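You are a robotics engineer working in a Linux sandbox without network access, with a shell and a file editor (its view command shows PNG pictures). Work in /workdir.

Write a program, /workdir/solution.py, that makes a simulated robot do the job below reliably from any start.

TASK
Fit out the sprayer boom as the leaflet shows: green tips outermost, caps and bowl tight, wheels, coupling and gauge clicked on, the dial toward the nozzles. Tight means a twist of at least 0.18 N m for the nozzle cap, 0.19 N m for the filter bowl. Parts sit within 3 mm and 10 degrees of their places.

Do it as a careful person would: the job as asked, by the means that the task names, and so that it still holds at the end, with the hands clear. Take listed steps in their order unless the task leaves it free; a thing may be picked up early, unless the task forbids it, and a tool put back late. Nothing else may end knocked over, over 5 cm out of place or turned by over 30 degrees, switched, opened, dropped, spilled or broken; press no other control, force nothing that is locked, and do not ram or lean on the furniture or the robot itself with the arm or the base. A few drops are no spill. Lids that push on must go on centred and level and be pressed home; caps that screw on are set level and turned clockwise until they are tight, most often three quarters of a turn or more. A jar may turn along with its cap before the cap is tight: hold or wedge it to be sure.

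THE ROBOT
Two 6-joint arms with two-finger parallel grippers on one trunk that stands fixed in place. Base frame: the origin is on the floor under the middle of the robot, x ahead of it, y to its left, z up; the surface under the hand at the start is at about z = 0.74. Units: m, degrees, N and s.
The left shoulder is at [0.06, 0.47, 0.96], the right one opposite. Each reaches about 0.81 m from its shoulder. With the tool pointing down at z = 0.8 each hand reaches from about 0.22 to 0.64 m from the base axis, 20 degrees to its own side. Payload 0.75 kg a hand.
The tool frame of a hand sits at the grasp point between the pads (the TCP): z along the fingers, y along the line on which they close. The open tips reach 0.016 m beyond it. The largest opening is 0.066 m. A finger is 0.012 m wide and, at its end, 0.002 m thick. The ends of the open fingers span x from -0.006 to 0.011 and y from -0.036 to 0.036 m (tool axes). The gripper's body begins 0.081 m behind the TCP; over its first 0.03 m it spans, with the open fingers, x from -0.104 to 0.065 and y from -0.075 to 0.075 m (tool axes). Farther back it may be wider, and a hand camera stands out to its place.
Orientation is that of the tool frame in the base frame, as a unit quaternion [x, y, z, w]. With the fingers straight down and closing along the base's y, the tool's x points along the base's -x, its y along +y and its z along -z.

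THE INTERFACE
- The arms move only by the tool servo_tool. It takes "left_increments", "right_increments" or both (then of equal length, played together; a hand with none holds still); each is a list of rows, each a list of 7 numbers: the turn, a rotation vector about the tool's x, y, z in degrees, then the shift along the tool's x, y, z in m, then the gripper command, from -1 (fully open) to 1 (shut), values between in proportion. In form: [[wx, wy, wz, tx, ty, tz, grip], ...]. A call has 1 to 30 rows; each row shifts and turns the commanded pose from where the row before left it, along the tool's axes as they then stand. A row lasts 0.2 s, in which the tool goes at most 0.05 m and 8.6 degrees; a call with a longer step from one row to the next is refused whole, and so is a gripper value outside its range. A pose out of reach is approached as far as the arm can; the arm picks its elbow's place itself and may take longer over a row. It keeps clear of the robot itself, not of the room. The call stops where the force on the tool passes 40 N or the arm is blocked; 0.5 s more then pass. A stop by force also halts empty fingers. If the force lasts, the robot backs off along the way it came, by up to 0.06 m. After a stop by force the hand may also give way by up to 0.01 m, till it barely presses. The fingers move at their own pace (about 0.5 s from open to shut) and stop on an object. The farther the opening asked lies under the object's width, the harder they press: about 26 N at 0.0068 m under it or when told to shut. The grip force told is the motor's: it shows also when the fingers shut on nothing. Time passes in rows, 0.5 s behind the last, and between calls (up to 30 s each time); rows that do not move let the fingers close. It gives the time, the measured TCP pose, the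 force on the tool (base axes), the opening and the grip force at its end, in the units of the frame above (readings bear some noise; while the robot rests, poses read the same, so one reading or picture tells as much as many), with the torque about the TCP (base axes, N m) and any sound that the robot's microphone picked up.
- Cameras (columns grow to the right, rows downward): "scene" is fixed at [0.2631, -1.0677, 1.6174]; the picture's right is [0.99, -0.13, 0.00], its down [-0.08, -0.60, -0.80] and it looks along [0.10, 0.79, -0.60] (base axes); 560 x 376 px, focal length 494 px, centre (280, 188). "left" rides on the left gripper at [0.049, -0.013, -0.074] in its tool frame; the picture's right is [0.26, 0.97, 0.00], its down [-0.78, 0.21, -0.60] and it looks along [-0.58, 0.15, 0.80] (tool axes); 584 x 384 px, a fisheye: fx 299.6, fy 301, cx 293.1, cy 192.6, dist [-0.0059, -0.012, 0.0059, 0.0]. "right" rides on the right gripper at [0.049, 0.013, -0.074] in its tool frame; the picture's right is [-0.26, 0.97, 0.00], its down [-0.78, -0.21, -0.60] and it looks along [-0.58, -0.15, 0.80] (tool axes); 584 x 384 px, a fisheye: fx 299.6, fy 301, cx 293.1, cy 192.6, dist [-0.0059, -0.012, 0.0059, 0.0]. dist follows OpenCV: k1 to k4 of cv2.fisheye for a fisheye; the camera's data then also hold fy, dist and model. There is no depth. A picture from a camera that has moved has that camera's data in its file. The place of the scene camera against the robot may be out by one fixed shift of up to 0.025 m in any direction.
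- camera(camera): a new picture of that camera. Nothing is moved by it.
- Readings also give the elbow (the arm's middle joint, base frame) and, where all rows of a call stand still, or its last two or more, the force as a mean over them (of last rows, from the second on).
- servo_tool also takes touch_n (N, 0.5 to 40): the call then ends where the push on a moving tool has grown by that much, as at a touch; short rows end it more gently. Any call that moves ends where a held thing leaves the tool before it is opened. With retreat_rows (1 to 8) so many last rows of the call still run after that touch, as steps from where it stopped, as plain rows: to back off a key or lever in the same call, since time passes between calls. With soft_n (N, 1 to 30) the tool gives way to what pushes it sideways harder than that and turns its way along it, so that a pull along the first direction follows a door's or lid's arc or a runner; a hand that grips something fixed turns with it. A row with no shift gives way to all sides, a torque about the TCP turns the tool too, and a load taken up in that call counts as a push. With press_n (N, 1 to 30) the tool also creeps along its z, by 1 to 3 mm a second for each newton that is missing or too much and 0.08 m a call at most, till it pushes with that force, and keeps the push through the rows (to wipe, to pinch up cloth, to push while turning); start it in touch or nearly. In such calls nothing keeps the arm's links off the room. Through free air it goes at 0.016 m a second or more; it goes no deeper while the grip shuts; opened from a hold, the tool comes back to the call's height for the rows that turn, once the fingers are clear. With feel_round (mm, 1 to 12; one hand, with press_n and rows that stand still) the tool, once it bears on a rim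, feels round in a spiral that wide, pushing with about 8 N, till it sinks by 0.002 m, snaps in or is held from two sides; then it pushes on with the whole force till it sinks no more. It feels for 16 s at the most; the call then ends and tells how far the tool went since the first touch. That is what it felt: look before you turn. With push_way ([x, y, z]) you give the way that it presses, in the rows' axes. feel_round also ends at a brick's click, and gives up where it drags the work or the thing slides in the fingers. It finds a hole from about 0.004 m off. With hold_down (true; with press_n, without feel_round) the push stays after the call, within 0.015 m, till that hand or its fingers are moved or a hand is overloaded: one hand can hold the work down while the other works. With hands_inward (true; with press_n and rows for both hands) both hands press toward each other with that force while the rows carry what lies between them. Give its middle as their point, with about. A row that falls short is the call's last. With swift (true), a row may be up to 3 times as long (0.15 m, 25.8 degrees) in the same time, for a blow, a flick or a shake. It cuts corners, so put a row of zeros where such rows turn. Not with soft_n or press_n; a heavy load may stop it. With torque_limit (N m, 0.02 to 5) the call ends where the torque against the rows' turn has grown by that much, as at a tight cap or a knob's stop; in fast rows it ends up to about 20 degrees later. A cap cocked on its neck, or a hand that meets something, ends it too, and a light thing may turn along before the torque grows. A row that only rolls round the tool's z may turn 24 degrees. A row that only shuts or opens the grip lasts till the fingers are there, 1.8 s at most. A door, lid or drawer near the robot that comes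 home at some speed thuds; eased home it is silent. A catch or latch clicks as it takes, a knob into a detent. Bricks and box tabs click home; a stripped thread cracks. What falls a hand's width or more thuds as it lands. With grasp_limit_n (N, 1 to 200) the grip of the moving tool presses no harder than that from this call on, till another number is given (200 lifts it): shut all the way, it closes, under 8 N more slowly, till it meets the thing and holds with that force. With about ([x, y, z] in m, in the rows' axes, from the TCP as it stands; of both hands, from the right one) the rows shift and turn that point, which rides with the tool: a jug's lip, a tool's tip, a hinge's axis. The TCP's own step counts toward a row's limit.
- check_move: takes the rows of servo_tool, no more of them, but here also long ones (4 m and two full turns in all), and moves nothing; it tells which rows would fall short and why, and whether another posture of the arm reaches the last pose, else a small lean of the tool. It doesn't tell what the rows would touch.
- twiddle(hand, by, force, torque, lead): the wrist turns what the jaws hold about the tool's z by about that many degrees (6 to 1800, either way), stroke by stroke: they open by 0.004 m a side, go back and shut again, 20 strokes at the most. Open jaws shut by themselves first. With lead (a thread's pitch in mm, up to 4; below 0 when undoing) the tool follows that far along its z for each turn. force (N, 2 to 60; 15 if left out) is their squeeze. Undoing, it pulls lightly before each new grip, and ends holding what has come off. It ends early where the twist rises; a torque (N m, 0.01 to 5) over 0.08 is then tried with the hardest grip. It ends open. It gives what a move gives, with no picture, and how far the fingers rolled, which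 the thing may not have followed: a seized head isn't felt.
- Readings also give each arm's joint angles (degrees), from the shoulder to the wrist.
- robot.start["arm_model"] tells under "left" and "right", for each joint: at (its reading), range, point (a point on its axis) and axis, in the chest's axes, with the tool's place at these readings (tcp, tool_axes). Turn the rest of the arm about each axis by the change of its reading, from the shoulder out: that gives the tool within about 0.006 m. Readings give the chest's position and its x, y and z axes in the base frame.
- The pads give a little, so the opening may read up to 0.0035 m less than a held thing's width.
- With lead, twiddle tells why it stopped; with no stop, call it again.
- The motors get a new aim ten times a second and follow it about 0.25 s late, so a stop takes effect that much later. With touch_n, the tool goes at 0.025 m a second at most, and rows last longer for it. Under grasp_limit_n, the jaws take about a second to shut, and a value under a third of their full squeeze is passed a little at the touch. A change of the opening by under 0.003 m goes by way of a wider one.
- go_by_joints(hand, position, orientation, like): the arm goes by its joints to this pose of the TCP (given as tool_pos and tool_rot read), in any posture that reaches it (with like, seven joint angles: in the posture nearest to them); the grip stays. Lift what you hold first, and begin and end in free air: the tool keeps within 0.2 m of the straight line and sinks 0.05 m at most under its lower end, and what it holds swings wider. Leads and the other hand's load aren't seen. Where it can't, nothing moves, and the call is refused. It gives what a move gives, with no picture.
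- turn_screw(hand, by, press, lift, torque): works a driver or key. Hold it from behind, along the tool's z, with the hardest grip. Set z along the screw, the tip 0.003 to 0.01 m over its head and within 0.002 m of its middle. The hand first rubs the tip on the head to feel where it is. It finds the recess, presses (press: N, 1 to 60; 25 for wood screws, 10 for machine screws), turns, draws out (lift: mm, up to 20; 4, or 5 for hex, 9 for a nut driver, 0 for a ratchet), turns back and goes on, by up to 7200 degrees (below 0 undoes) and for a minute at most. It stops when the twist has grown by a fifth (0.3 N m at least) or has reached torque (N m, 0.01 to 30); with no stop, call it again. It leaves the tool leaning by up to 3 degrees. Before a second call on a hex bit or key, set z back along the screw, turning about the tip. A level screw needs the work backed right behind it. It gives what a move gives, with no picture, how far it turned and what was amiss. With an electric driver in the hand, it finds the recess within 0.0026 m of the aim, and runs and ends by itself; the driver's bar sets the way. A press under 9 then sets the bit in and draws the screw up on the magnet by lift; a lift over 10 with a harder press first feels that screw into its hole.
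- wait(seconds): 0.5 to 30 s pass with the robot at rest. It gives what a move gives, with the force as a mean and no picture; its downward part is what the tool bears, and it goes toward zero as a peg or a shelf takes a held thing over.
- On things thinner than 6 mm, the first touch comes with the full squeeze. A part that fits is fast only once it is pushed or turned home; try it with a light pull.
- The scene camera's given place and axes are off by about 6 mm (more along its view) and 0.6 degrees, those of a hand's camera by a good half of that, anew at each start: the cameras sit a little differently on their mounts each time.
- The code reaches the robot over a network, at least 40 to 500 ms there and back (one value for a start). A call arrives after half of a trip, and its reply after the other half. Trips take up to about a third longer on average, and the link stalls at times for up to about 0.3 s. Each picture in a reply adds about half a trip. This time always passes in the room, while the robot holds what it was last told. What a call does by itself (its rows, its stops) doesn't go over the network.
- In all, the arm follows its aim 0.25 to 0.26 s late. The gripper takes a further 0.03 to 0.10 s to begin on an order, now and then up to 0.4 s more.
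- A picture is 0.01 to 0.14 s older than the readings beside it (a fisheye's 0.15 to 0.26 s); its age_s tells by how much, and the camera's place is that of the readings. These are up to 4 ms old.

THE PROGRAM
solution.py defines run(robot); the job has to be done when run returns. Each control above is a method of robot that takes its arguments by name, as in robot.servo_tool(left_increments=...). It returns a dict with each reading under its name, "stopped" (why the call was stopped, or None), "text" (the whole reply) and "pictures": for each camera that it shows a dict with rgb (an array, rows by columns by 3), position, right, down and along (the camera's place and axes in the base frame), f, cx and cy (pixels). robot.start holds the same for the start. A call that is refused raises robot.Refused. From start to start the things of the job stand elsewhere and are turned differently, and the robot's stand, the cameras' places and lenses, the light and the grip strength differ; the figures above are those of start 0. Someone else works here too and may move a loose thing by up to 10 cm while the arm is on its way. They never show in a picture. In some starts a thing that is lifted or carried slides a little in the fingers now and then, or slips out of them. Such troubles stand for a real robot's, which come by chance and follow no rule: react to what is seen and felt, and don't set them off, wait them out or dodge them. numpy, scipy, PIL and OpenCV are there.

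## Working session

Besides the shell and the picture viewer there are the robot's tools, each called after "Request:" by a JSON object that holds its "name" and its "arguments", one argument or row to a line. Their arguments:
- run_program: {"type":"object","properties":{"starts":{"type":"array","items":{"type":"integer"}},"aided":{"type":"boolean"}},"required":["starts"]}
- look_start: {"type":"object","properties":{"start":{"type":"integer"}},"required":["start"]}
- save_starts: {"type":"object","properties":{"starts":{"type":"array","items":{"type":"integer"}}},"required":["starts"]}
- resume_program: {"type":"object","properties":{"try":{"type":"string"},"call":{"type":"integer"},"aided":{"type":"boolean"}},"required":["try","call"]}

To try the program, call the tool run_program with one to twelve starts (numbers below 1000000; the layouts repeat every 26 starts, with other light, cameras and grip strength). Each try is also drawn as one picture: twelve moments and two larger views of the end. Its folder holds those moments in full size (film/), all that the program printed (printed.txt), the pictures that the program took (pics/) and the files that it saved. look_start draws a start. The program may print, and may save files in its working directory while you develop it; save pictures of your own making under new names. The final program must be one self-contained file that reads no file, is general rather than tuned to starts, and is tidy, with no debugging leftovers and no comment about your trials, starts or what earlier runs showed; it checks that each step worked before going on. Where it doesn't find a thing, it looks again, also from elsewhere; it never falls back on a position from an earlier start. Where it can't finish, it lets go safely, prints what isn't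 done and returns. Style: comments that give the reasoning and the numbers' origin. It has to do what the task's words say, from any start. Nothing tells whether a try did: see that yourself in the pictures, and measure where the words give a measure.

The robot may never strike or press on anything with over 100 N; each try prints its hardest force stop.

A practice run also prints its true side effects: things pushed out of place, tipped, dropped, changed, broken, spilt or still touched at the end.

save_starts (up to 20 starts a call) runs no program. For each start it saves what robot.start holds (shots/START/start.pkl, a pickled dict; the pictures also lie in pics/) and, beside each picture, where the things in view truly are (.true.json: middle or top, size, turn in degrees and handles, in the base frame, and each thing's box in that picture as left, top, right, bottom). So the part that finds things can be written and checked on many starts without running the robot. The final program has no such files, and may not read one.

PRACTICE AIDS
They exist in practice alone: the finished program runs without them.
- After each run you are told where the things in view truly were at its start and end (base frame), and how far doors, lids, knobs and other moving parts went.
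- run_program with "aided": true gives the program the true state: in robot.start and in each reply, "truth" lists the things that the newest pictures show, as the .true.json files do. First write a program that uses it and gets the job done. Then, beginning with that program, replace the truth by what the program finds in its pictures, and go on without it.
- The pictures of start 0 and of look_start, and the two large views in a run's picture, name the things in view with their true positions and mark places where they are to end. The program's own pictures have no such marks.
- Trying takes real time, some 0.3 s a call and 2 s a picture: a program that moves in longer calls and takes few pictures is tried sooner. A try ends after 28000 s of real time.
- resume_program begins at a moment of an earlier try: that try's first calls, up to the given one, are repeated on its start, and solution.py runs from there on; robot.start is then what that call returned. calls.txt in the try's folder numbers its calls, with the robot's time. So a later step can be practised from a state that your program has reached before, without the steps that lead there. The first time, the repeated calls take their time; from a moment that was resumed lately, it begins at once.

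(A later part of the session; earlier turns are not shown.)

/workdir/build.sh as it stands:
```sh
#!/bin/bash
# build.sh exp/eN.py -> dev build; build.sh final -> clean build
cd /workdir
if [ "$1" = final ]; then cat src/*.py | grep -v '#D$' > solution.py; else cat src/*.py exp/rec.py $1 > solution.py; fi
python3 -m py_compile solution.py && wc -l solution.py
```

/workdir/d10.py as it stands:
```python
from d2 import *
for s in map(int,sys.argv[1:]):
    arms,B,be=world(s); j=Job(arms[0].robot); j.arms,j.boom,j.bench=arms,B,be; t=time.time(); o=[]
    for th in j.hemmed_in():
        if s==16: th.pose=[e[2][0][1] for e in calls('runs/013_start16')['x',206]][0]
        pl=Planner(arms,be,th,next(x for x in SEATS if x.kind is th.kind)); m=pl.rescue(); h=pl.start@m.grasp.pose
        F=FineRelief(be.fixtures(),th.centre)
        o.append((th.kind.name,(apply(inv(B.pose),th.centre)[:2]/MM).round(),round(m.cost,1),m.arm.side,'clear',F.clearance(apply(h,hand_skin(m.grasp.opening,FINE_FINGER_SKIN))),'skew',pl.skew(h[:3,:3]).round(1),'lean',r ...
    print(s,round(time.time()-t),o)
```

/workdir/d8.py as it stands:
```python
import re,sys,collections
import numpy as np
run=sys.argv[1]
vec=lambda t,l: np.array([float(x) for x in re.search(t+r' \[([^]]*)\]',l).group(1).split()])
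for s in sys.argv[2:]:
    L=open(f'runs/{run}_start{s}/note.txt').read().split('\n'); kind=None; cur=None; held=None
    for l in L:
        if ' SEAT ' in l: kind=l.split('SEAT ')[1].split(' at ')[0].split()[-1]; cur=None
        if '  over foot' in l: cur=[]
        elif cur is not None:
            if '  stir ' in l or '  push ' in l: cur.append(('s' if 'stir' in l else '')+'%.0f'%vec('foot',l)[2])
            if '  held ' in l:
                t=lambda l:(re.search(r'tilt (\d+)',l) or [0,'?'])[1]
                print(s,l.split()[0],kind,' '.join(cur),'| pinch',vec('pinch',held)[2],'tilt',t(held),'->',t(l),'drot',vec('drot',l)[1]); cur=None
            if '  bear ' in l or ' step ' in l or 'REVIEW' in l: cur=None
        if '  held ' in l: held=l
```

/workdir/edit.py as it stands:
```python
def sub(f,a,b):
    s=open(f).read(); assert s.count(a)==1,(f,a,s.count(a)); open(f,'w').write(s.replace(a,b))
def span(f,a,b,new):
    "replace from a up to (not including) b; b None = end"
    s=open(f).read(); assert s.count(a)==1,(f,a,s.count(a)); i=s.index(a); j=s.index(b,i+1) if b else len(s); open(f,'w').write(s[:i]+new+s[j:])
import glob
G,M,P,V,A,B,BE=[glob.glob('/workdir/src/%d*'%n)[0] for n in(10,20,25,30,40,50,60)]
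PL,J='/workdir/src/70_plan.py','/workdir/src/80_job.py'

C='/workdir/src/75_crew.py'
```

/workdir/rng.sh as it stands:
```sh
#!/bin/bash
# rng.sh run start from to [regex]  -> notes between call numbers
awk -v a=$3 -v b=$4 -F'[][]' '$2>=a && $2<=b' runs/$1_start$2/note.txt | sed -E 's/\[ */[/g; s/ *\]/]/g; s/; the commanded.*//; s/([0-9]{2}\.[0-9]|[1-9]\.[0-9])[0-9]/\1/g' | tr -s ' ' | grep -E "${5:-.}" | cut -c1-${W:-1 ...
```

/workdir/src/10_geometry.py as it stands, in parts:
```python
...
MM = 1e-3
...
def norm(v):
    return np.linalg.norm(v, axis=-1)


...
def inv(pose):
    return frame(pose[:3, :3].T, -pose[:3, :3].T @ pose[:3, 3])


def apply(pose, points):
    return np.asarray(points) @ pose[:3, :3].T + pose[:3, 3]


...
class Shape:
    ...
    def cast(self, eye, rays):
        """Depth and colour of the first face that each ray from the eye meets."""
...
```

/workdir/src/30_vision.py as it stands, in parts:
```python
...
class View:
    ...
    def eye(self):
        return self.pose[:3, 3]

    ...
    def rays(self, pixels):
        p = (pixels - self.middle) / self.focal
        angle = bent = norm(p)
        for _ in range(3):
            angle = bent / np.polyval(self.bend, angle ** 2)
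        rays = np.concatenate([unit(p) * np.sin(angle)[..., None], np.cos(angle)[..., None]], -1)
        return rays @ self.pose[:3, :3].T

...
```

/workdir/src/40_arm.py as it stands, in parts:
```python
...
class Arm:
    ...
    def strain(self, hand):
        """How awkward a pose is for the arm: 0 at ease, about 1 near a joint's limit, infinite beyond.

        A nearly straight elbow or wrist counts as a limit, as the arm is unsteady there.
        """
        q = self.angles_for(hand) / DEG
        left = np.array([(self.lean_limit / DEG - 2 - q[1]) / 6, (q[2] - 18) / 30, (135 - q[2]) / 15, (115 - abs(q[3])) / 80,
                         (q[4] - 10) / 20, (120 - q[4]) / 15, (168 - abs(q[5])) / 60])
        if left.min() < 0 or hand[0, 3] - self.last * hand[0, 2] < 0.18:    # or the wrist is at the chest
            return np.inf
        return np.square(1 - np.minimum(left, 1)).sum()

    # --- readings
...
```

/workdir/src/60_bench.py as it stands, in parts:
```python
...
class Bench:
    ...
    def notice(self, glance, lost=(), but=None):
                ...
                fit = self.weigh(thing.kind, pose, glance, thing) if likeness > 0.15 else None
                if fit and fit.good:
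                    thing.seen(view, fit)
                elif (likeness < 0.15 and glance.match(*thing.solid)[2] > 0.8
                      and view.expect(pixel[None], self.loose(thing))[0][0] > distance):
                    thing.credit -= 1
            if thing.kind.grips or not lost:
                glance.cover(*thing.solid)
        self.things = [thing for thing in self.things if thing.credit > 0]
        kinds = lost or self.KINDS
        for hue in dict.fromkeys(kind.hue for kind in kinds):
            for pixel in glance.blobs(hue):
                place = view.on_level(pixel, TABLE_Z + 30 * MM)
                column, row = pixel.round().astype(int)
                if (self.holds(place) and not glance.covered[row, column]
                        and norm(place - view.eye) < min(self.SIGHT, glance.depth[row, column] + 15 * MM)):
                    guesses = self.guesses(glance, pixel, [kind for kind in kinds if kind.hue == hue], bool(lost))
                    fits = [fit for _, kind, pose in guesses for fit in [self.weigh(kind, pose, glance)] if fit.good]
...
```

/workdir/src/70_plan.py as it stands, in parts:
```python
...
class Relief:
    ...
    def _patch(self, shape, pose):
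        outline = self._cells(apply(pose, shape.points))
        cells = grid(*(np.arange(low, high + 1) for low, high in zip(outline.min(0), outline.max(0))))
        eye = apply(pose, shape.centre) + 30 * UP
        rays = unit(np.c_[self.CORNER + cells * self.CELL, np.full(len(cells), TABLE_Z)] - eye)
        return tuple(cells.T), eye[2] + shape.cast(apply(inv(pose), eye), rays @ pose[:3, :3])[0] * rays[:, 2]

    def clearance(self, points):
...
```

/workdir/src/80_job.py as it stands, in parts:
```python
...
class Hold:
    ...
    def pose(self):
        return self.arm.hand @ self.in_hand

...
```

Request:
{"name": "run_program", "arguments": {
  "starts": [19,20,21,22,23,24,39,53,26,29,34,35],
  "aided": true
}}

```text
start 19: the program ran to its end; ended at 1498 s after 796 calls; force stops 0; side effects: none; picture: runs/014_start19/film.png
truly, at the start (base frame, m): nozzle strainer middle [0.367, 0.29, 0.754], turned 44.0 degrees; green spray tip middle [0.282, 0.36, 0.751], turned 70.0 degrees; nozzle strainer middle [0.631, 0.436, 0.754], turned 146.0 degrees; red spray tip middle [0.31, 0.483, 0.751], turned 40.0 degrees; nozzle strainer middle [0.622, 0.142, 0.754], turned -130.0 degrees; red spray tip middle [0.449, 0.588, 0.751], turned 58.0 degrees; nozzle strainer middle [0.586, 0.33, 0.754], turned 165.0 degrees; green spray tip middle [0.354, 0.188, 0.751], turned 96.0 degrees; filter screen middle [0.67, -0.23, 0.766], turned 133.0 degrees; nozzle cap middle [0.354, 0.36, 0.749], turned 145.0 degrees; nozzle cap middle [0.694, 0.473, 0.749], turned -117.0 degrees; nozzle cap middle [0.301, 0.224, 0.749], turned -94.0 degrees; nozzle cap middle [0.626, 0.218, 0.749], turned -47.0 degrees; filter bowl middle [0.397, -0.291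, 0.77], turned -91.0 degrees; valve wheel middle [0.588, -0.083, 0.75], turned -15.0 degrees; valve wheel middle [0.312, 0.119, 0.75], turned 152.0 degrees
truly, at the end (base frame, m): green spray tip middle [0.434, -0.03, 0.823], turned -59.0 degrees; red spray tip middle [0.436, 0.07, 0.823], turned 97.0 degrees; nozzle cap middle [0.435, 0.17, 0.813], turned -39.0 degrees; nozzle cap middle [0.435, -0.03, 0.813], turned -23.0 degrees; nozzle cap middle [0.435, 0.27, 0.813], turned -39.0 degrees; nozzle cap middle [0.435, 0.07, 0.813], turned 72.0 degrees; filter bowl middle [0.519, 0.162, 0.819], turned -143.0 degrees; valve wheel middle [0.478, 0.02, 0.809], turned 1.0 degrees; valve wheel middle [0.478, 0.22, 0.809], turned 120.0 degrees; pressure gauge middle [0.519, 0.088, 0.829], turned -90.0 degrees; hose coupling middle [0.519, 0.285, 0.815], turned 19.0 degrees; tip block middle [0.45, 0.445, 0.747], turned -90.0 degrees; strainer block middle [0.535, 0.445, 0.748], turned -90.0 degrees
Setback: the red tip is no longer where it was.
The boom is fitted out.

start 20: the program ran to its end; ended at 1691 s after 882 calls; force stops 0; side effects: none; picture: runs/014_start20/film.png
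truly, at the start (base frame, m): nozzle strainer middle [0.643, 0.404, 0.754], turned 177.0 degrees; green spray tip middle [0.405, 0.476, 0.751], turned 90.0 degrees; nozzle strainer middle [0.324, 0.358, 0.754], turned 52.0 degrees; red spray tip middle [0.32, 0.219, 0.751], turned 89.0 degrees; nozzle strainer middle [0.62, 0.156, 0.754], turned 110.0 degrees; red spray tip middle [0.393, 0.239, 0.751], turned -129.0 degrees; nozzle strainer middle [0.31, -0.013, 0.754], turned 159.0 degrees; green spray tip middle [0.615, 0.007, 0.751], turned 122.0 degrees; filter screen middle [0.375, -0.229, 0.766], turned 20.0 degrees; nozzle cap middle [0.38, 0.299, 0.749], turned 120.0 degrees; nozzle cap middle [0.365, 0.095, 0.749], turned -145.0 degrees; nozzle cap middle [0.618, 0.313, 0.749], turned 161.0 degrees; nozzle cap middle [0.317, 0.302, 0.749], turned 61.0 degrees; filter bowl middle [0.612, -0.175, 0.77], turned -152.0 degrees; valve wheel middle [0.355, -0.159, 0.75], turned -107.0 degrees; valve wheel middle [0.599, -0.414, 0.75], turned -83.0 degrees
truly, at the end (base frame, m): green spray tip middle [0.435, 0.17, 0.823], turned 96.0 degrees; red spray tip middle [0.435, -0.03, 0.823], turned 10.0 degrees; red spray tip middle [0.435, 0.07, 0.823], turned -67.0 degrees; green spray tip middle [0.435, -0.13, 0.823], turned 118.0 degrees; nozzle cap middle [0.435, 0.07, 0.813], turned -40.0 degrees; nozzle cap middle [0.435, -0.13, 0.813], turned 62.0 degrees; nozzle cap middle [0.435, -0.03, 0.813], turned -88.0 degrees; nozzle cap middle [0.435, 0.17, 0.813], turned 61.0 degrees; filter bowl middle [0.519, 0.062, 0.819], turned 173.0 degrees; valve wheel middle [0.478, 0.12, 0.809], turned -12.0 degrees; valve wheel middle [0.478, -0.08, 0.809], turned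 48.0 degrees; pressure gauge middle [0.519, -0.012, 0.829], turned -90.0 degrees; hose coupling middle [0.519, 0.185, 0.815], turned -149.0 degrees; tip block middle [0.45, 0.345, 0.747], turned -90.0 degrees; strainer block middle [0.535, 0.345, 0.748], turned -90.0 degrees; gauge block middle [0.535, -0.34, 0.75], turned -90.0 degrees
Setback: the strainer is no longer where it was.
The boom is fitted out.

start 21: the program ran to its end; ended at 1805 s after 844 calls; force stops 0; side effects: none; picture: runs/014_start21/film.png
truly, at the start (base frame, m): nozzle strainer middle [0.353, 0.285, 0.754], turned -62.0 degrees; green spray tip middle [0.414, 0.268, 0.751], turned -142.0 degrees; nozzle strainer middle [0.307, 0.277, 0.754], turned 47.0 degrees; red spray tip middle [0.305, 0.06, 0.751], turned 63.0 degrees; nozzle strainer middle [0.624, 0.155, 0.754], turned -36.0 degrees; red spray tip middle [0.359, 0.232, 0.751], turned 155.0 degrees; nozzle strainer middle [0.379, 0.11, 0.754], turned 140.0 degrees; green spray tip middle [0.642, 0.481, 0.751], turned 38.0 degrees; filter screen middle [0.295, -0.265, 0.766], turned -159.0 degrees; nozzle cap middle [0.743, 0.308, 0.749], turned 21.0 degrees; nozzle cap middle [0.61, 0.27, 0.749], turned -43.0 degrees; nozzle cap middle [0.339, 0.172, 0.749], turned 142.0 degrees; nozzle cap middle [0.32, 0.405, 0.749], turned 50.0 degrees; filter bowl middle [0.304, -0.058, 0.77], turned -42.0 degrees; valve wheel middle [0.378, 0.004, 0.75], turned -59.0 degrees; valve wheel middle [0.33, -0.173, 0.75], turned 152.0 degrees
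truly, at the end (base frame, m): green spray tip middle [0.435, -0.13, 0.823], turned -141.0 degrees; red spray tip middle [0.435, 0.071, 0.823], turned 77.0 degrees; red spray tip middle [0.434, -0.03, 0.823], turned -159.0 degrees; green spray tip middle [0.435, 0.17, 0.823], turned 16.0 degrees; nozzle cap middle [0.435, -0.13, 0.813], turned -159.0 degrees; nozzle cap middle [0.435, 0.07, 0.813], turned 71.0 degrees; nozzle cap middle [0.435, 0.17, 0.813], turned -52.0 degrees; nozzle cap middle [0.435, -0.03, 0.813], turned -95.0 degrees; filter bowl middle [0.519, 0.062, 0.819], turned -21.0 degrees; valve wheel middle [0.478, 0.12, 0.809], turned -47.0 degrees; valve wheel middle [0.478, -0.08, 0.809], turned 95.0 degrees; pressure gauge middle [0.519, -0.012, 0.829], turned -90.0 degrees; hose coupling middle [0.519, 0.186, 0.815], turned 11.0 degrees; tip block middle [0.45, 0.345, 0.747], turned -90.0 degrees; gauge block middle [0.535, -0.34, 0.75], turned -90.0 degrees; strainer block middle [0.535, 0.345, 0.748], turned -90.0 degrees
The boom is fitted out.

start 22: the program ran to its end; ended at 1518 s after 827 calls; force stops 0; side effects: none; picture: runs/014_start22/film.png
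truly, at the start (base frame, m): nozzle strainer middle [0.323, 0.412, 0.754], turned 17.0 degrees; green spray tip middle [0.631, 0.157, 0.751], turned -149.0 degrees; nozzle strainer middle [0.362, 0.115, 0.754], turned 89.0 degrees; red spray tip middle [0.319, 0.451, 0.751], turned 176.0 degrees; nozzle strainer middle [0.631, 0.357, 0.754], turned -32.0 degrees; red spray tip middle [0.279, 0.218, 0.751], turned -16.0 degrees; nozzle strainer middle [0.488, 0.599, 0.754], turned -77.0 degrees; green spray tip middle [0.395, 0.596, 0.751], turned 168.0 degrees; filter screen middle [0.318, -0.196, 0.766], turned 93.0 degrees; nozzle cap middle [0.288, 0.521, 0.749], turned 3.0 degrees; nozzle cap middle [0.644, 0.541, 0.749], turned 34.0 degrees; nozzle cap middle [0.342, 0.307, 0.749], turned -131.0 degrees; nozzle cap middle [0.616, 0.24, 0.749], turned -168.0 degrees; filter bowl middle [0.65, -0.244, 0.77], turned -57.0 degrees; valve wheel middle [0.297, -0.003, 0.75], turned 67.0 degrees; valve wheel middle [0.617, 0.061, 0.75], turned 146.0 degrees
truly, at the end (base frame, m): green spray tip middle [0.435, -0.029, 0.823], turned -163.0 degrees; red spray tip middle [0.436, 0.071, 0.823], turned -127.0 degrees; red spray tip middle [0.435, 0.17, 0.823], turned -18.0 degrees; green spray tip middle [0.436, 0.27, 0.823], turned 160.0 degrees; nozzle cap middle [0.435, -0.03, 0.813], turned -16.0 degrees; nozzle cap middle [0.435, 0.17, 0.813], turned 94.0 degrees; nozzle cap middle [0.435, 0.27, 0.813], turned -96.0 degrees; nozzle cap middle [0.435, 0.07, 0.813], turned -54.0 degrees; filter bowl middle [0.519, 0.162, 0.819], turned -91.0 degrees; valve wheel middle [0.478, 0.22, 0.809], turned 132.0 degrees; valve wheel middle [0.478, 0.02, 0.809], turned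 -168.0 degrees; pressure gauge middle [0.519, 0.088, 0.829], turned -90.0 degrees; hose coupling middle [0.519, 0.285, 0.815], turned -151.0 degrees; tip block middle [0.45, 0.445, 0.747], turned -90.0 degrees; strainer block middle [0.535, 0.445, 0.748], turned -90.0 degrees
Setback: the gauge is no longer where it was.
The boom is fitted out.

start 23: the program ran to its end; ended at 1803 s after 866 calls; force stops 0; side effects: none; picture: runs/014_start23/film.png
truly, at the start (base frame, m): nozzle strainer middle [0.325, 0.39, 0.754], turned -120.0 degrees; green spray tip middle [0.332, 0.332, 0.751], turned -152.0 degrees; nozzle strainer middle [0.61, 0.201, 0.754], turned -117.0 degrees; red spray tip middle [0.378, 0.216, 0.751], turned 89.0 degrees; nozzle strainer middle [0.34, 0.107, 0.754], turned 74.0 degrees; red spray tip middle [0.301, 0.063, 0.751], turned -65.0 degrees; nozzle strainer middle [0.479, 0.461, 0.754], turned -171.0 degrees; green spray tip middle [0.382, 0.094, 0.751], turned 81.0 degrees; filter screen middle [0.48, -0.301, 0.766], turned 41.0 degrees; nozzle cap middle [0.332, 0.196, 0.749], turned -85.0 degrees; nozzle cap middle [0.324, 0.282, 0.749], turned -161.0 degrees; nozzle cap middle [0.611, 0.099, 0.749], turned -164.0 degrees; nozzle cap middle [0.333, -0.014, 0.749], turned 31.0 degrees; filter bowl middle [0.424, -0.489, 0.77], turned -22.0 degrees; valve wheel middle [0.344, -0.21, 0.75], turned 14.0 degrees; valve wheel middle [0.678, -0.192, 0.75], turned 117.0 degrees
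truly, at the end (base frame, m): red spray tip middle [0.435, -0.08, 0.823], turned 133.0 degrees; green spray tip middle [0.435, -0.181, 0.823], turned 47.0 degrees; nozzle cap middle [0.435, 0.12, 0.813], turned -57.0 degrees; nozzle cap middle [0.435, -0.08, 0.813], turned 140.0 degrees; nozzle cap middle [0.435, -0.18, 0.813], turned -51.0 degrees; nozzle cap middle [0.435, 0.02, 0.813], turned -100.0 degrees; filter bowl middle [0.519, 0.012, 0.819], turned 88.0 degrees; valve wheel middle [0.478, -0.13, 0.809], turned 1.0 degrees; valve wheel middle [0.478, 0.07, 0.809], turned 132.0 degrees; pressure gauge middle [0.519, -0.062, 0.829], turned -91.0 degrees; hose coupling middle [0.519, 0.135, 0.815], turned -88.0 degrees; gauge block middle [0.535, -0.39, 0.75], turned -90.0 degrees; tip block middle [0.45, 0.295, 0.747], turned -90.0 degrees
Setback: the cap is no longer where it was.
The boom is fitted out.

start 24: the program ran to its end; ended at 1925 s after 903 calls; force stops 0; side effects: none; picture: runs/014_start24/film.png
truly, at the start (base frame, m): nozzle strainer middle [0.622, 0.332, 0.754], turned -24.0 degrees; green spray tip middle [0.345, 0.232, 0.751], turned 21.0 degrees; nozzle strainer middle [0.336, 0.389, 0.754], turned 0.0 degrees; red spray tip middle [0.357, 0.508, 0.751], turned 107.0 degrees; nozzle strainer middle [0.402, 0.471, 0.754], turned 109.0 degrees; red spray tip middle [0.279, 0.044, 0.751], turned 12.0 degrees; nozzle strainer middle [0.382, 0.4, 0.754], turned -39.0 degrees; green spray tip middle [0.631, 0.105, 0.751], turned -8.0 degrees; filter screen middle [0.609, -0.117, 0.766], turned -128.0 degrees; nozzle cap middle [0.637, 0.251, 0.749], turned -117.0 degrees; nozzle cap middle [0.507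, 0.499, 0.749], turned 121.0 degrees; nozzle cap middle [0.369, 0.176, 0.749], turned -98.0 degrees; nozzle cap middle [0.322, -0.134, 0.749], turned 141.0 degrees; filter bowl middle [0.334, -0.05, 0.77], turned 154.0 degrees; valve wheel middle [0.294, 0.112, 0.75], turned -52.0 degrees; valve wheel middle [0.305, -0.312, 0.75], turned 74.0 degrees
truly, at the end (base frame, m): green spray tip middle [0.435, 0.17, 0.823], turned 21.0 degrees; red spray tip middle [0.435, 0.07, 0.823], turned -168.0 degrees; green spray tip middle [0.435, -0.13, 0.823], turned -8.0 degrees; nozzle cap middle [0.435, 0.07, 0.813], turned -51.0 degrees; nozzle cap middle [0.435, 0.17, 0.813], turned -120.0 degrees; nozzle cap middle [0.435, -0.13, 0.813], turned 113.0 degrees; nozzle cap middle [0.435, -0.03, 0.813], turned -4.0 degrees; filter bowl middle [0.519, 0.062, 0.819], turned 99.0 degrees; valve wheel middle [0.478, 0.12, 0.809], turned -96.0 degrees; valve wheel middle [0.478, -0.08, 0.809], turned 144.0 degrees; pressure gauge middle [0.519, -0.012, 0.829], turned -91.0 degrees; hose coupling middle [0.519, 0.185, 0.815], turned -9.0 degrees; tip block middle [0.45, 0.345, 0.747], turned -90.0 degrees; strainer block middle [0.535, 0.345, 0.748], turned -90.0 degrees; gauge block middle [0.535, -0.34, 0.75], turned -90.0 degrees
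Setback: the strainer has slid too far in the fingers.
Setback: the green tip has slid too far in the fingers.
Setback: the filter bowl is no longer where it was.
Setback: the gauge has slid too far in the fingers.
The boom is fitted out.

start 39: the program did not end by itself; ended at 139 s after 40 calls; force stops 0; side effects: none; picture: runs/014_start39/film.png
truly, at the start (base frame, m): nozzle strainer middle [0.654, 0.452, 0.754], turned 138.0 degrees; green spray tip middle [0.289, 0.503, 0.751], turned -103.0 degrees; nozzle strainer middle [0.373, 0.431, 0.754], turned 145.0 degrees; red spray tip middle [0.372, 0.491, 0.751], turned 0.0 degrees; nozzle strainer middle [0.498, 0.273, 0.754], turned -31.0 degrees; red spray tip middle [0.473, -0.007, 0.761], turned 75.0 degrees; nozzle strainer middle [0.629, 0.142, 0.754], turned -152.0 degrees; green spray tip middle [0.386, 0.325, 0.751], turned -63.0 degrees; filter screen middle [0.334, -0.039, 0.766], turned -34.0 degrees; nozzle cap middle [0.332, 0.326, 0.749], turned 103.0 degrees; nozzle cap middle [0.331, 0.088, 0.749], turned 168.0 degrees; nozzle cap middle [0.313, 0.225, 0.749], turned 13.0 degrees; nozzle cap middle [0.619, 0.243, 0.749], turned 179.0 degrees; filter bowl middle [0.627, -0.218, 0.77], turned -106.0 degrees; valve wheel middle [0.448, -0.196, 0.75], turned 169.0 degrees; valve wheel middle [0.294, -0.152, 0.75], turned 55.0 degrees
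truly, at the end (base frame, m): nozzle strainer middle [0.654, 0.452, 0.754], turned 138.0 degrees; green spray tip middle [0.289, 0.503, 0.751], turned -103.0 degrees; nozzle strainer middle [0.373, 0.431, 0.754], turned 145.0 degrees; red spray tip middle [0.372, 0.491, 0.751], turned 0.0 degrees; nozzle strainer middle [0.498, 0.273, 0.754], turned -31.0 degrees; red spray tip middle [0.473, -0.007, 0.761], turned 75.0 degrees; nozzle strainer middle [0.629, 0.142, 0.754], turned -152.0 degrees; green spray tip middle [0.386, 0.325, 0.751], turned -63.0 degrees; filter screen middle [0.334, -0.039, 0.766], turned -34.0 degrees; nozzle cap middle [0.332, 0.326, 0.749], turned 103.0 degrees; nozzle cap middle [0.331, 0.088, 0.749], turned 168.0 degrees; nozzle cap middle [0.313, 0.225, 0.749], turned 13.0 degrees; nozzle cap middle [0.619, 0.243, 0.749], turned 179.0 degrees; filter bowl middle [0.627, -0.218, 0.77], turned -106.0 degrees; valve wheel middle [0.448, -0.196, 0.75], turned 169.0 degrees; valve wheel middle [0.294, -0.152, 0.75], turned 55.0 degrees

start 53: the program did not end by itself; ended at 109 s after 36 calls; force stops 0; side effects: none; picture: runs/014_start53/film.png
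truly, at the start (base frame, m): nozzle strainer middle [0.332, 0.249, 0.754], turned -83.0 degrees; green spray tip middle [0.499, -0.071, 0.761], turned -109.0 degrees; nozzle strainer middle [0.618, 0.125, 0.754], turned 45.0 degrees; red spray tip middle [0.416, 0.136, 0.748], turned -121.0 degrees; nozzle strainer middle [0.489, 0.41, 0.754], turned -81.0 degrees; red spray tip middle [0.606, -0.025, 0.751], turned -60.0 degrees; nozzle strainer middle [0.336, -0.034, 0.754], turned 23.0 degrees; green spray tip middle [0.624, 0.046, 0.751], turned -176.0 degrees; filter screen middle [0.615, -0.236, 0.766], turned 88.0 degrees; nozzle cap middle [0.342, 0.296, 0.749], turned -172.0 degrees; nozzle cap middle [0.375, 0.151, 0.749], turned -84.0 degrees; nozzle cap middle [0.679, 0.144, 0.749], turned 91.0 degrees; nozzle cap middle [0.294, 0.145, 0.749], turned 133.0 degrees; filter bowl middle [0.366, -0.359, 0.77], turned 80.0 degrees; valve wheel middle [0.316, -0.11, 0.75], turned 111.0 degrees; valve wheel middle [0.622, -0.185, 0.75], turned 66.0 degrees
truly, at the end (base frame, m): nozzle strainer middle [0.332, 0.249, 0.754], turned -83.0 degrees; green spray tip middle [0.499, -0.071, 0.761], turned -109.0 degrees; nozzle strainer middle [0.618, 0.125, 0.754], turned 45.0 degrees; red spray tip middle [0.416, 0.136, 0.748], turned -121.0 degrees; nozzle strainer middle [0.489, 0.41, 0.754], turned -81.0 degrees; red spray tip middle [0.606, -0.025, 0.751], turned -60.0 degrees; nozzle strainer middle [0.336, -0.034, 0.754], turned 23.0 degrees; green spray tip middle [0.624, 0.046, 0.751], turned -176.0 degrees; filter screen middle [0.615, -0.236, 0.766], turned 88.0 degrees; nozzle cap middle [0.342, 0.296, 0.749], turned -172.0 degrees; nozzle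 cap middle [0.375, 0.151, 0.749], turned -84.0 degrees; nozzle cap middle [0.679, 0.144, 0.749], turned 91.0 degrees; nozzle cap middle [0.294, 0.145, 0.749], turned 133.0 degrees; filter bowl middle [0.366, -0.359, 0.77], turned 80.0 degrees; valve wheel middle [0.316, -0.11, 0.75], turned 111.0 degrees; valve wheel middle [0.622, -0.185, 0.75], turned 66.0 degrees

start 26: the program ran to its end; ended at 1624 s after 863 calls; force stops 0; side effects: none; picture: runs/014_start26/film.png
truly, at the start (base frame, m): nozzle strainer middle [0.371, 0.285, 0.754], turned -33.0 degrees; green spray tip middle [0.279, 0.227, 0.751], turned 127.0 degrees; nozzle strainer middle [0.287, 0.437, 0.754], turned -31.0 degrees; red spray tip middle [0.604, 0.317, 0.751], turned -126.0 degrees; nozzle strainer middle [0.377, 0.543, 0.754], turned -88.0 degrees; red spray tip middle [0.475, 0.162, 0.761], turned 149.0 degrees; nozzle strainer middle [0.335, 0.153, 0.754], turned 78.0 degrees; green spray tip middle [0.548, 0.52, 0.751], turned 162.0 degrees; filter screen middle [0.338, -0.248, 0.766], turned 43.0 degrees; nozzle cap middle [0.351, 0.348, 0.749], turned 94.0 degrees; nozzle cap middle [0.594, 0.387, 0.749], turned 84.0 degrees; nozzle cap middle [0.289, -0.008, 0.749], turned -55.0 degrees; nozzle cap middle [0.584, 0.208, 0.749], turned 159.0 degrees; filter bowl middle [0.363, 0.035, 0.77], turned -50.0 degrees; valve wheel middle [0.56, -0.237, 0.75], turned -8.0 degrees; valve wheel middle [0.392, -0.446, 0.75], turned -69.0 degrees
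truly, at the end (base frame, m): green spray tip middle [0.435, -0.129, 0.823], turned -57.0 degrees; red spray tip middle [0.435, -0.03, 0.823], turned -111.0 degrees; nozzle cap middle [0.435, 0.17, 0.813], turned -149.0 degrees; nozzle cap middle [0.435, -0.13, 0.813], turned -76.0 degrees; nozzle cap middle [0.435, 0.07, 0.813], turned 74.0 degrees; nozzle cap middle [0.435, -0.03, 0.813], turned -17.0 degrees; filter bowl middle [0.519, 0.062, 0.819], turned -122.0 degrees; valve wheel middle [0.478, 0.12, 0.809], turned 13.0 degrees; valve wheel middle [0.478, -0.08, 0.809], turned 48.0 degrees; pressure gauge middle [0.519, -0.012, 0.829], turned -90.0 degrees; hose coupling middle [0.519, 0.185, 0.815], turned -142.0 degrees; tip block middle [0.45, 0.345, 0.747], turned -90.0 degrees; gauge block middle [0.535, -0.34, 0.75], turned -90.0 degrees; strainer block middle [0.535, 0.345, 0.748], turned -90.0 degrees
The boom is fitted out.

start 29: the program ran to its end; ended at 1953 s after 834 calls; force stops 0; side effects: none; picture: runs/014_start29/film.png
truly, at the start (base frame, m): nozzle strainer middle [0.29, -0.057, 0.754], turned 45.0 degrees; green spray tip middle [0.402, -0.02, 0.761], turned 106.0 degrees; nozzle strainer middle [0.618, 0.086, 0.754], turned 8.0 degrees; red spray tip middle [0.652, -0.136, 0.751], turned -75.0 degrees; nozzle strainer middle [0.345, 0.114, 0.754], turned 107.0 degrees; red spray tip middle [0.398, 0.245, 0.751], turned 80.0 degrees; nozzle strainer middle [0.372, -0.11, 0.754], turned -74.0 degrees; green spray tip middle [0.282, 0.176, 0.751], turned 18.0 degrees; filter screen middle [0.603, -0.388, 0.766], turned -69.0 degrees; nozzle cap middle [0.362, 0.325, 0.749], turned -60.0 degrees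; nozzle cap middle [0.303, -0.114, 0.749], turned 63.0 degrees; nozzle cap middle [0.62, 0.014, 0.749], turned 139.0 degrees; nozzle cap middle [0.593, -0.119, 0.749], turned 27.0 degrees; filter bowl middle [0.454, -0.631, 0.77], turned 6.0 degrees; valve wheel middle [0.43, -0.53, 0.75], turned -61.0 degrees; valve wheel middle [0.374, -0.241, 0.75], turned 66.0 degrees
truly, at the end (base frame, m): nozzle cap middle [0.435, -0.23, 0.813], turned 90.0 degrees; nozzle cap middle [0.435, -0.03, 0.813], turned -173.0 degrees; nozzle cap middle [0.435, -0.33, 0.813], turned -105.0 degrees; nozzle cap middle [0.435, -0.13, 0.813], turned -143.0 degrees; filter bowl middle [0.519, -0.138, 0.819], turned 142.0 degrees; valve wheel middle [0.478, -0.28, 0.809], turned 36.0 degrees; valve wheel middle [0.478, -0.08, 0.809], turned 156.0 degrees; pressure gauge middle [0.519, -0.212, 0.829], turned -88.0 degrees; hose coupling middle [0.519, -0.015, 0.815], turned -114.0 degrees; gauge block middle [0.535, -0.54, 0.75], turned -90.0 degrees
The boom is fitted out.

start 34: the program ran to its end; ended at 1637 s after 857 calls; force stops 0; side effects: none; picture: runs/014_start34/film.png
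truly, at the start (base frame, m): nozzle strainer middle [0.692, 0.309, 0.754], turned -150.0 degrees; green spray tip middle [0.62, 0.155, 0.751], turned 157.0 degrees; nozzle strainer middle [0.489, 0.223, 0.754], turned 1.0 degrees; red spray tip middle [0.481, 0.489, 0.751], turned -100.0 degrees; nozzle strainer middle [0.299, 0.099, 0.754], turned -72.0 degrees; red spray tip middle [0.632, 0.252, 0.751], turned 177.0 degrees; nozzle strainer middle [0.36, 0.25, 0.754], turned -130.0 degrees; green spray tip middle [0.311, 0.355, 0.751], turned 107.0 degrees; filter screen middle [0.518, -0.424, 0.766], turned 114.0 degrees; nozzle cap middle [0.652, 0.481, 0.749], turned 90.0 degrees; nozzle cap middle [0.309, 0.166, 0.749], turned -163.0 degrees; nozzle cap middle [0.612, 0.096, 0.749], turned -32.0 degrees; nozzle cap middle [0.338, 0.034, 0.749], turned -68.0 degrees; filter bowl middle [0.475, -0.252, 0.77], turned 144.0 degrees; valve wheel middle [0.286, -0.189, 0.75], turned 70.0 degrees; valve wheel middle [0.637, -0.32, 0.75], turned -175.0 degrees
truly, at the end (base frame, m): green spray tip middle [0.435, -0.13, 0.823], turned 150.0 degrees; red spray tip middle [0.435, 0.07, 0.823], turned 166.0 degrees; red spray tip middle [0.435, -0.029, 0.823], turned 149.0 degrees; green spray tip middle [0.435, 0.171, 0.823], turned 7.0 degrees; nozzle cap middle [0.435, -0.03, 0.813], turned -102.0 degrees; nozzle cap middle [0.435, 0.17, 0.813], turned -40.0 degrees; nozzle cap middle [0.435, -0.13, 0.813], turned 62.0 degrees; nozzle cap middle [0.435, 0.07, 0.813], turned 116.0 degrees; filter bowl middle [0.519, 0.062, 0.819], turned -169.0 degrees; valve wheel middle [0.478, 0.12, 0.809], turned 156.0 degrees; valve wheel middle [0.478, -0.08, 0.809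], turned 168.0 degrees; pressure gauge middle [0.519, -0.012, 0.829], turned -90.0 degrees; hose coupling middle [0.519, 0.185, 0.815], turned -23.0 degrees; tip block middle [0.45, 0.345, 0.747], turned -90.0 degrees; strainer block middle [0.535, 0.345, 0.748], turned -90.0 degrees; gauge block middle [0.535, -0.34, 0.75], turned -90.0 degrees
Setback: the valve wheel is no longer where it was.
The boom is fitted out.

start 35: the program ran to its end; ended at 1774 s after 890 calls; force stops 0; side effects: none; picture: runs/014_start35/film.png
truly, at the start (base frame, m): nozzle strainer middle [0.324, 0.459, 0.754], turned -106.0 degrees; green spray tip middle [0.609, 0.08, 0.751], turned -46.0 degrees; nozzle strainer middle [0.291, 0.302, 0.754], turned -82.0 degrees; red spray tip middle [0.37, 0.289, 0.751], turned 111.0 degrees; nozzle strainer middle [0.646, 0.186, 0.754], turned 160.0 degrees; red spray tip middle [0.394, 0.006, 0.761], turned 94.0 degrees; nozzle strainer middle [0.481, 0.479, 0.754], turned -123.0 degrees; green spray tip middle [0.352, 0.141, 0.751], turned -47.0 degrees; filter screen middle [0.357, -0.285, 0.766], turned 159.0 degrees; nozzle cap middle [0.587, 0.207, 0.749], turned 3.0 degrees; nozzle cap middle [0.301, 0.032, 0.749], turned 145.0 degrees; nozzle cap middle [0.649, 0.329, 0.749], turned 20.0 degrees; nozzle cap middle [0.331, 0.381, 0.749], turned 153.0 degrees; filter bowl middle [0.593, 0.004, 0.77], turned 83.0 degrees; valve wheel middle [0.506, -0.216, 0.75], turned 177.0 degrees; valve wheel middle [0.419, -0.355, 0.75], turned 124.0 degrees
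truly, at the end (base frame, m): green spray tip middle [0.435, -0.129, 0.823], turned -31.0 degrees; red spray tip middle [0.436, 0.07, 0.823], turned -133.0 degrees; red spray tip middle [0.435, -0.03, 0.823], turned 131.0 degrees; green spray tip middle [0.435, 0.17, 0.823], turned -49.0 degrees; nozzle cap middle [0.435, -0.13, 0.813], turned -75.0 degrees; nozzle cap middle [0.435, 0.17, 0.813], turned -51.0 degrees; nozzle cap middle [0.435, -0.03, 0.813], turned 99.0 degrees; nozzle cap middle [0.435, 0.07, 0.813], turned -148.0 degrees; filter bowl middle [0.519, 0.062, 0.819], turned -84.0 degrees; valve wheel middle [0.478, 0.12, 0.809], turned 86.0 degrees; valve wheel middle [0.478, -0.08, 0.809], turned 95.0 degrees; pressure gauge middle [0.519, -0.012, 0.829], turned -90.0 degrees; hose coupling middle [0.519, 0.185, 0.815], turned -139.0 degrees; tip block middle [0.45, 0.345, 0.747], turned -90.0 degrees; strainer block middle [0.535, 0.345, 0.748], turned -90.0 degrees; gauge block middle [0.535, -0.34, 0.75], turned -90.0 degrees
The boom is fitted out.
```

```bash
cd /workdir; cp -r src bak/src_014; for s in 39 53; do ls runs/014_start$s; tail -3 runs/014_start$s/note.txt | cut -c1-200; tail -5 runs/014_start$s/printed.txt; tail -2 runs/014_start$s/calls.txt | cut -c1-200; done; W=160 ./rng.sh 014 26 20 70 'pick|surveyed'; tail -qn1 runs/014_start{19,26,29}/note.txt; export OMP_NUM_THREADS=1; cat >> d10.py <<'E'
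import resource; print('MB',resource.getrusage(resource.RUSAGE_SELF).ru_maxrss//1024)
E
python3 d10.py 2 | tail -1;  python3 d10.py 13 | tail -1; python3 d10.py 11 | tail -1; free -m
```

```text
calls.txt
film
film.png
note.txt
pics
printed.txt
solution.py
[38]   search left [0.47 0.6 ] 0.37 [2, 1, 4, 1, 2, 4, 1, 1, 2, 1, 1]
[40]   search left [0.47 0.6 ] 0.31 [2, 1, 4, 2, 2, 4, 1, 1, 2, 1, 1]
[40] surveyed 45.72 [0.47 0.06] [('block', [63.0, -360.0]), ('rack', [63.0, 324.0]), ('rack', [-23.0, 325.0])]
39 138.8 s servo_tool
40 139.0 s camera
calls.txt
film
film.png
note.txt
pics
printed.txt
solution.py
[36]     boom 0.43 23 [1.58 0.11 0.51] [ 0.09 -0.25 -0.07]
[36]   search right [ 0.47 -0.36] 0.36 [3, 1, 4, 2, 2, 4, 1, 1, 2, 1, 1]
[36] surveyed 38.63 [ 0.47 -0.09] [('rack', [64.0, 325.0]), ('rack', [64.0, 326.0]), ('block', [60.0, -360.0]), ('rack', [-11.0, 316.0])]
35 108.9 s servo_tool
36 109.0 s camera
[42] surveyed 48.4 [0.47 0.02] [('rack', [64.0, 326.0]), ('block', [63.0, -360.0]), ('rack', [-21.0, 325.0])]
[42] pick strainer [0.37 0.28 0.75] left direct 0.9 pitch 0 lean 0 open 29.0
[64] pick strainer [0.38 0.54 0.75] left direct 0.9 pitch 0 lean 0 open 29.0
[796] real 2095 cpu 183
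[863] real 2297 cpu 202
[834] real 2491 cpu 209
MB 244
MB 1034
MB 855
               total        used        free      shared  buff/cache   available
Mem:            3984         344        3330          13         541        3639
Swap:              0           0           0
```

```bash
cd /workdir && cat > ed6.py <<'E'
from edit import *
sub(PL,'''        return tuple(cells.T), eye[2] + shape.cast(apply(inv(pose), eye), rays @ pose[:3, :3])[0] * rays[:, 2]
''','''        batches = np.array_split(rays @ pose[:3, :3], len(rays) // 4000 + 1)    # all at once would take too much memory
        depths = np.concatenate([shape.cast(apply(inv(pose), eye), batch)[0] for batch in batches])
        return tuple(cells.T), eye[2] + depths * rays[:, 2]
''')
sub(BE,'''        self.things = [thing for thing in self.things if thing.credit > 0]
''','''        things = sorted((thing for thing in self.things if thing.credit > 0), key=lambda thing: thing is not but)
        self.things = [thing for i, thing in enumerate(things)      # two guesses may have closed in on one thing
                       if all(norm(other.centre - thing.centre) > 6 * MM for other in things[:i])]
''')
E
python3 ed6.py; export OMP_NUM_THREADS=1; python3 d10.py 13 | cut -c1-200; for n in $(grep 'slid too far' runs/014_start24/note.txt | sed -E 's/\[([0-9]+).*/\1/'); do W=190 ./rng.sh 014 24 $((n-24)) $((n+22)) 'pick|TROUBLE|held|moved' | sed -E 's/TRUE \[[^]]*\] z\[[^]]*\]//; s/dfoot \[[^]]*\]//; s/ yaw.*//; s/moved \[[^]]*\] \[[^]]*\]/moved/'; echo; done; python3 d8.py 014 19 20 21 22 23 24 26 29 34 35; grep -h 'tip shows' runs/014_*/note.txt | sed -E 's/.*\(([-0-9.]{4}).*/\1/' | sort -n | head -5 | tr '\n' ' '; grep -h 'mount' runs/014_*/note.txt | awk '{print $4}' | sort -n | head -3
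```

```text
13 24 [('red tip', array([  1., -77.]), np.float64(5.3), 'right', 'clear', 0.003, 'skew', np.float64(1.2), 'lean', 9, array([-0.92,  2.65, 15.8 ]), np.float64(17.5))]
MB 173
[128] held 0.55 w 19.7 pinch [-1.0 0.16 -3.1]  drot [0.16 -0.6 0.61]  tilt 0
[130] held 0.46 w 19.7 pinch [-0.81 0.38 -3.8]  drot [1.2 0.8 -0.52]  tilt 3
[140] pick strainer [0.34 0.39 0.75] left relay 0 2.6 pitch 0 lean 0 open 29.0
[144] moved tilt 0  tilt 0
[150] held 0.35 w 20.0 pinch [-1.7 -0.01 -4.1]  drot [0.12 -0.84 -5.0]  tilt 0
[150] TROUBLE the strainer has slid too far in the fingers
[153] held 0.38 w 20.0 pinch [-2.7 0.05 -2.6]  drot [-0.34 0.49 1.9]  tilt 1
[160] pick strainer [0.39 0.35 0.75] left relay 0 3.3 pitch 0 lean 0 open 29.0
[165] moved tilt 0  tilt 0
[172] held 0.34 w 19.4 pinch [-1.2 -0.05 -2.6]  drot [-1.5 -0.63 5.7]  tilt 1

[262] held 0.45 w 10.7 pinch [1.2 -0.11 -1.9]  drot [1.2 -2.0 6.1]  tilt 1
[264] held 0.39 w 10.7 pinch [0.85 -0.16 -1.2]  drot [0.6 -0.32 -0.05]  tilt 2
[272] pick green tip [0.64 0.11 0.75] left direct 2.8 pitch 36 lean 36 open 19.8
[277] moved tilt 0  tilt 0
[283] held 0.51 w 10.4 pinch [-1.2 -0.1 -2.0]  drot [-1.2 -1.6 -2.0]  tilt 0
[283] TROUBLE the green tip has slid too far in the fingers
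[285] held 0.53 w 10.4 pinch [-1.3 -0.01 -1.5]  drot [-0.2 0. 0.15]  tilt 1
[297] pick green tip [0.6 0.21 0.75] left direct 2.8 pitch 36 lean 36 open 19.8
[301] moved tilt 0  tilt 0

[788] held 0.58 w 30.7 pinch [0.95 -0.41 -4.9]  drot [-0.95 0.63 -0.52]  tilt 0
[790] held 0.57 w 30.7 pinch [1.2 -0.35 -5.2]  drot [0.66 -0.1 0.23]  tilt 1
[802] pick gauge [0.49 -0.43 0.78] right direct 2.2 pitch 30 lean 30 open 30.0
[807] moved tilt 0 TRUE none
[812] held 0.65 w 21.2 pinch [0.15 -0.52 -5.5]  drot [-0.66 -0.72 -0.13] TRUE none
[812] TROUBLE the gauge has slid too far in the fingers
[815] held 0.66 w 21.2 pinch [0.48 -0.51 -5.6]  drot [0.07 -0.01 0.23] TRUE none
[825] pick gauge [0.45 -0.44 0.78] right direct 2.4 pitch 36 lean 36 open 30.0
[829] moved tilt 1 TRUE none
[834] held 0.55 w 21.2 pinch [0.91 -0.38 -6.0]  drot [-0.86 -0.59 -0.27] TRUE none

21 [107] strainer 25 s25 24 | pinch -5.99 tilt 2 -> 27 drot 24.92
21 [239] tip 4 3 s3 3 | pinch -4.41 tilt 2 -> 5 drot -15.71
26 [839] coupling 17 15 s14 11 | pinch -8.45 tilt 1 -> 1 drot -0.61
34 [85] strainer 24 23 s24 22 | pinch -2.53 tilt 1 -> 9 drot 6.98
35 [80] strainer 23 s23 22 | pinch -2.68 tilt 2 -> 8 drot 8.61
0.01 0.33 0.38 0.39 0.40 0.73
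0.75
0.75
```

```bash
cd /workdir && cat > ed7.py <<'E'
from edit import *
sub(A,"0 at ease, about 1 near a joint's limit, infinite beyond.","0 at ease, about 1 near a joint's limit, 3 at it, infinite beyond.")
sub(A,"        return np.square(1 - np.minimum(left, 1)).sum()\n","        used = 1 - np.minimum(left, 1)\n        return (used ** 2 + 2 * used ** 8).sum()\n")
E
python3 ed7.py && ./build.sh exp/e6.py;  export OMP_NUM_THREADS=1; (python3 b13.py 1 17 2 > o1.txt &  python3 b13.py 12 18 > o2.txt; wait); cat o1.txt o2.txt | cut -c1-500
```

```text
2263 solution.py
1 47 s str-R0 l 3.4 p24 | str r 0.9 p0 | gre l 3.4 p42 | LYING[-0.83 -0.48 -0.29][-55. 217.   9.] | red-R39 l 11.9 p83 | red l 0.8 p24 | red r 5.1 p42 | RESCUE green tip r 6.9 lean 23 skew 89 open 16 clear 3.0 at [ 1.  0. 16.] | cap-R0 l 6.0 p42 | cap r 0.5 p0 | cou-R0 r 2.2 p0 | cou l 0.4 p11
17 31 s val-R0 r 3.8 p36 | val l 0.2 p0 | gau-R0 r 2.2 p5 | gau l 0.5 p17 | RESCUE coupling r 9.4 lean 45 skew 88 open 19 clear 3.0 at [ 2.  3. 36.]
2 18 s str l 3.3 p36 | fil-R0 r 2.4 p0 | fil l 0.7 p17 | val r 4.2 p42 | cou-R0 r 2.0 p0 | cou l 0.3 p0
12 88 s str-R0 l 9.4 p48 | str r 1.2 p17 | RESCUE red tip r 10.1 lean 11 skew 82 open 17 clear 3.0 at [-1.  3. 17.] | LYING[ 0.83  0.48 -0.29][101.  95.   9.] | RESCUE green tip l 16.3 lean 30 skew 37 open 27 clear 4.5 at [ 2. -0. 12.] | NONE cap at -150 mm along the boom | gau-R0 r 5.1 p42 | gau r 0.3 p11 | cou-R0 r 2.2 p5 | cou l 0.4 p11
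18 30 s str-R0 l 2.9 p17 | str r 0.9 p0 | str r 6.8 p42 | LYING[ 0.94 -0.17 -0.29][ 13. 252.   9.] | red-R106 l 7.8 p111 | red-R39 r 5.0 p76 | red r 0.8 p17 | gre r 3.9 p24 | cap-R0 l 2.3 p5 | cap r 0.5 p0 | cap-R0 l 2.2 p5 | cap r 0.5 p0
```

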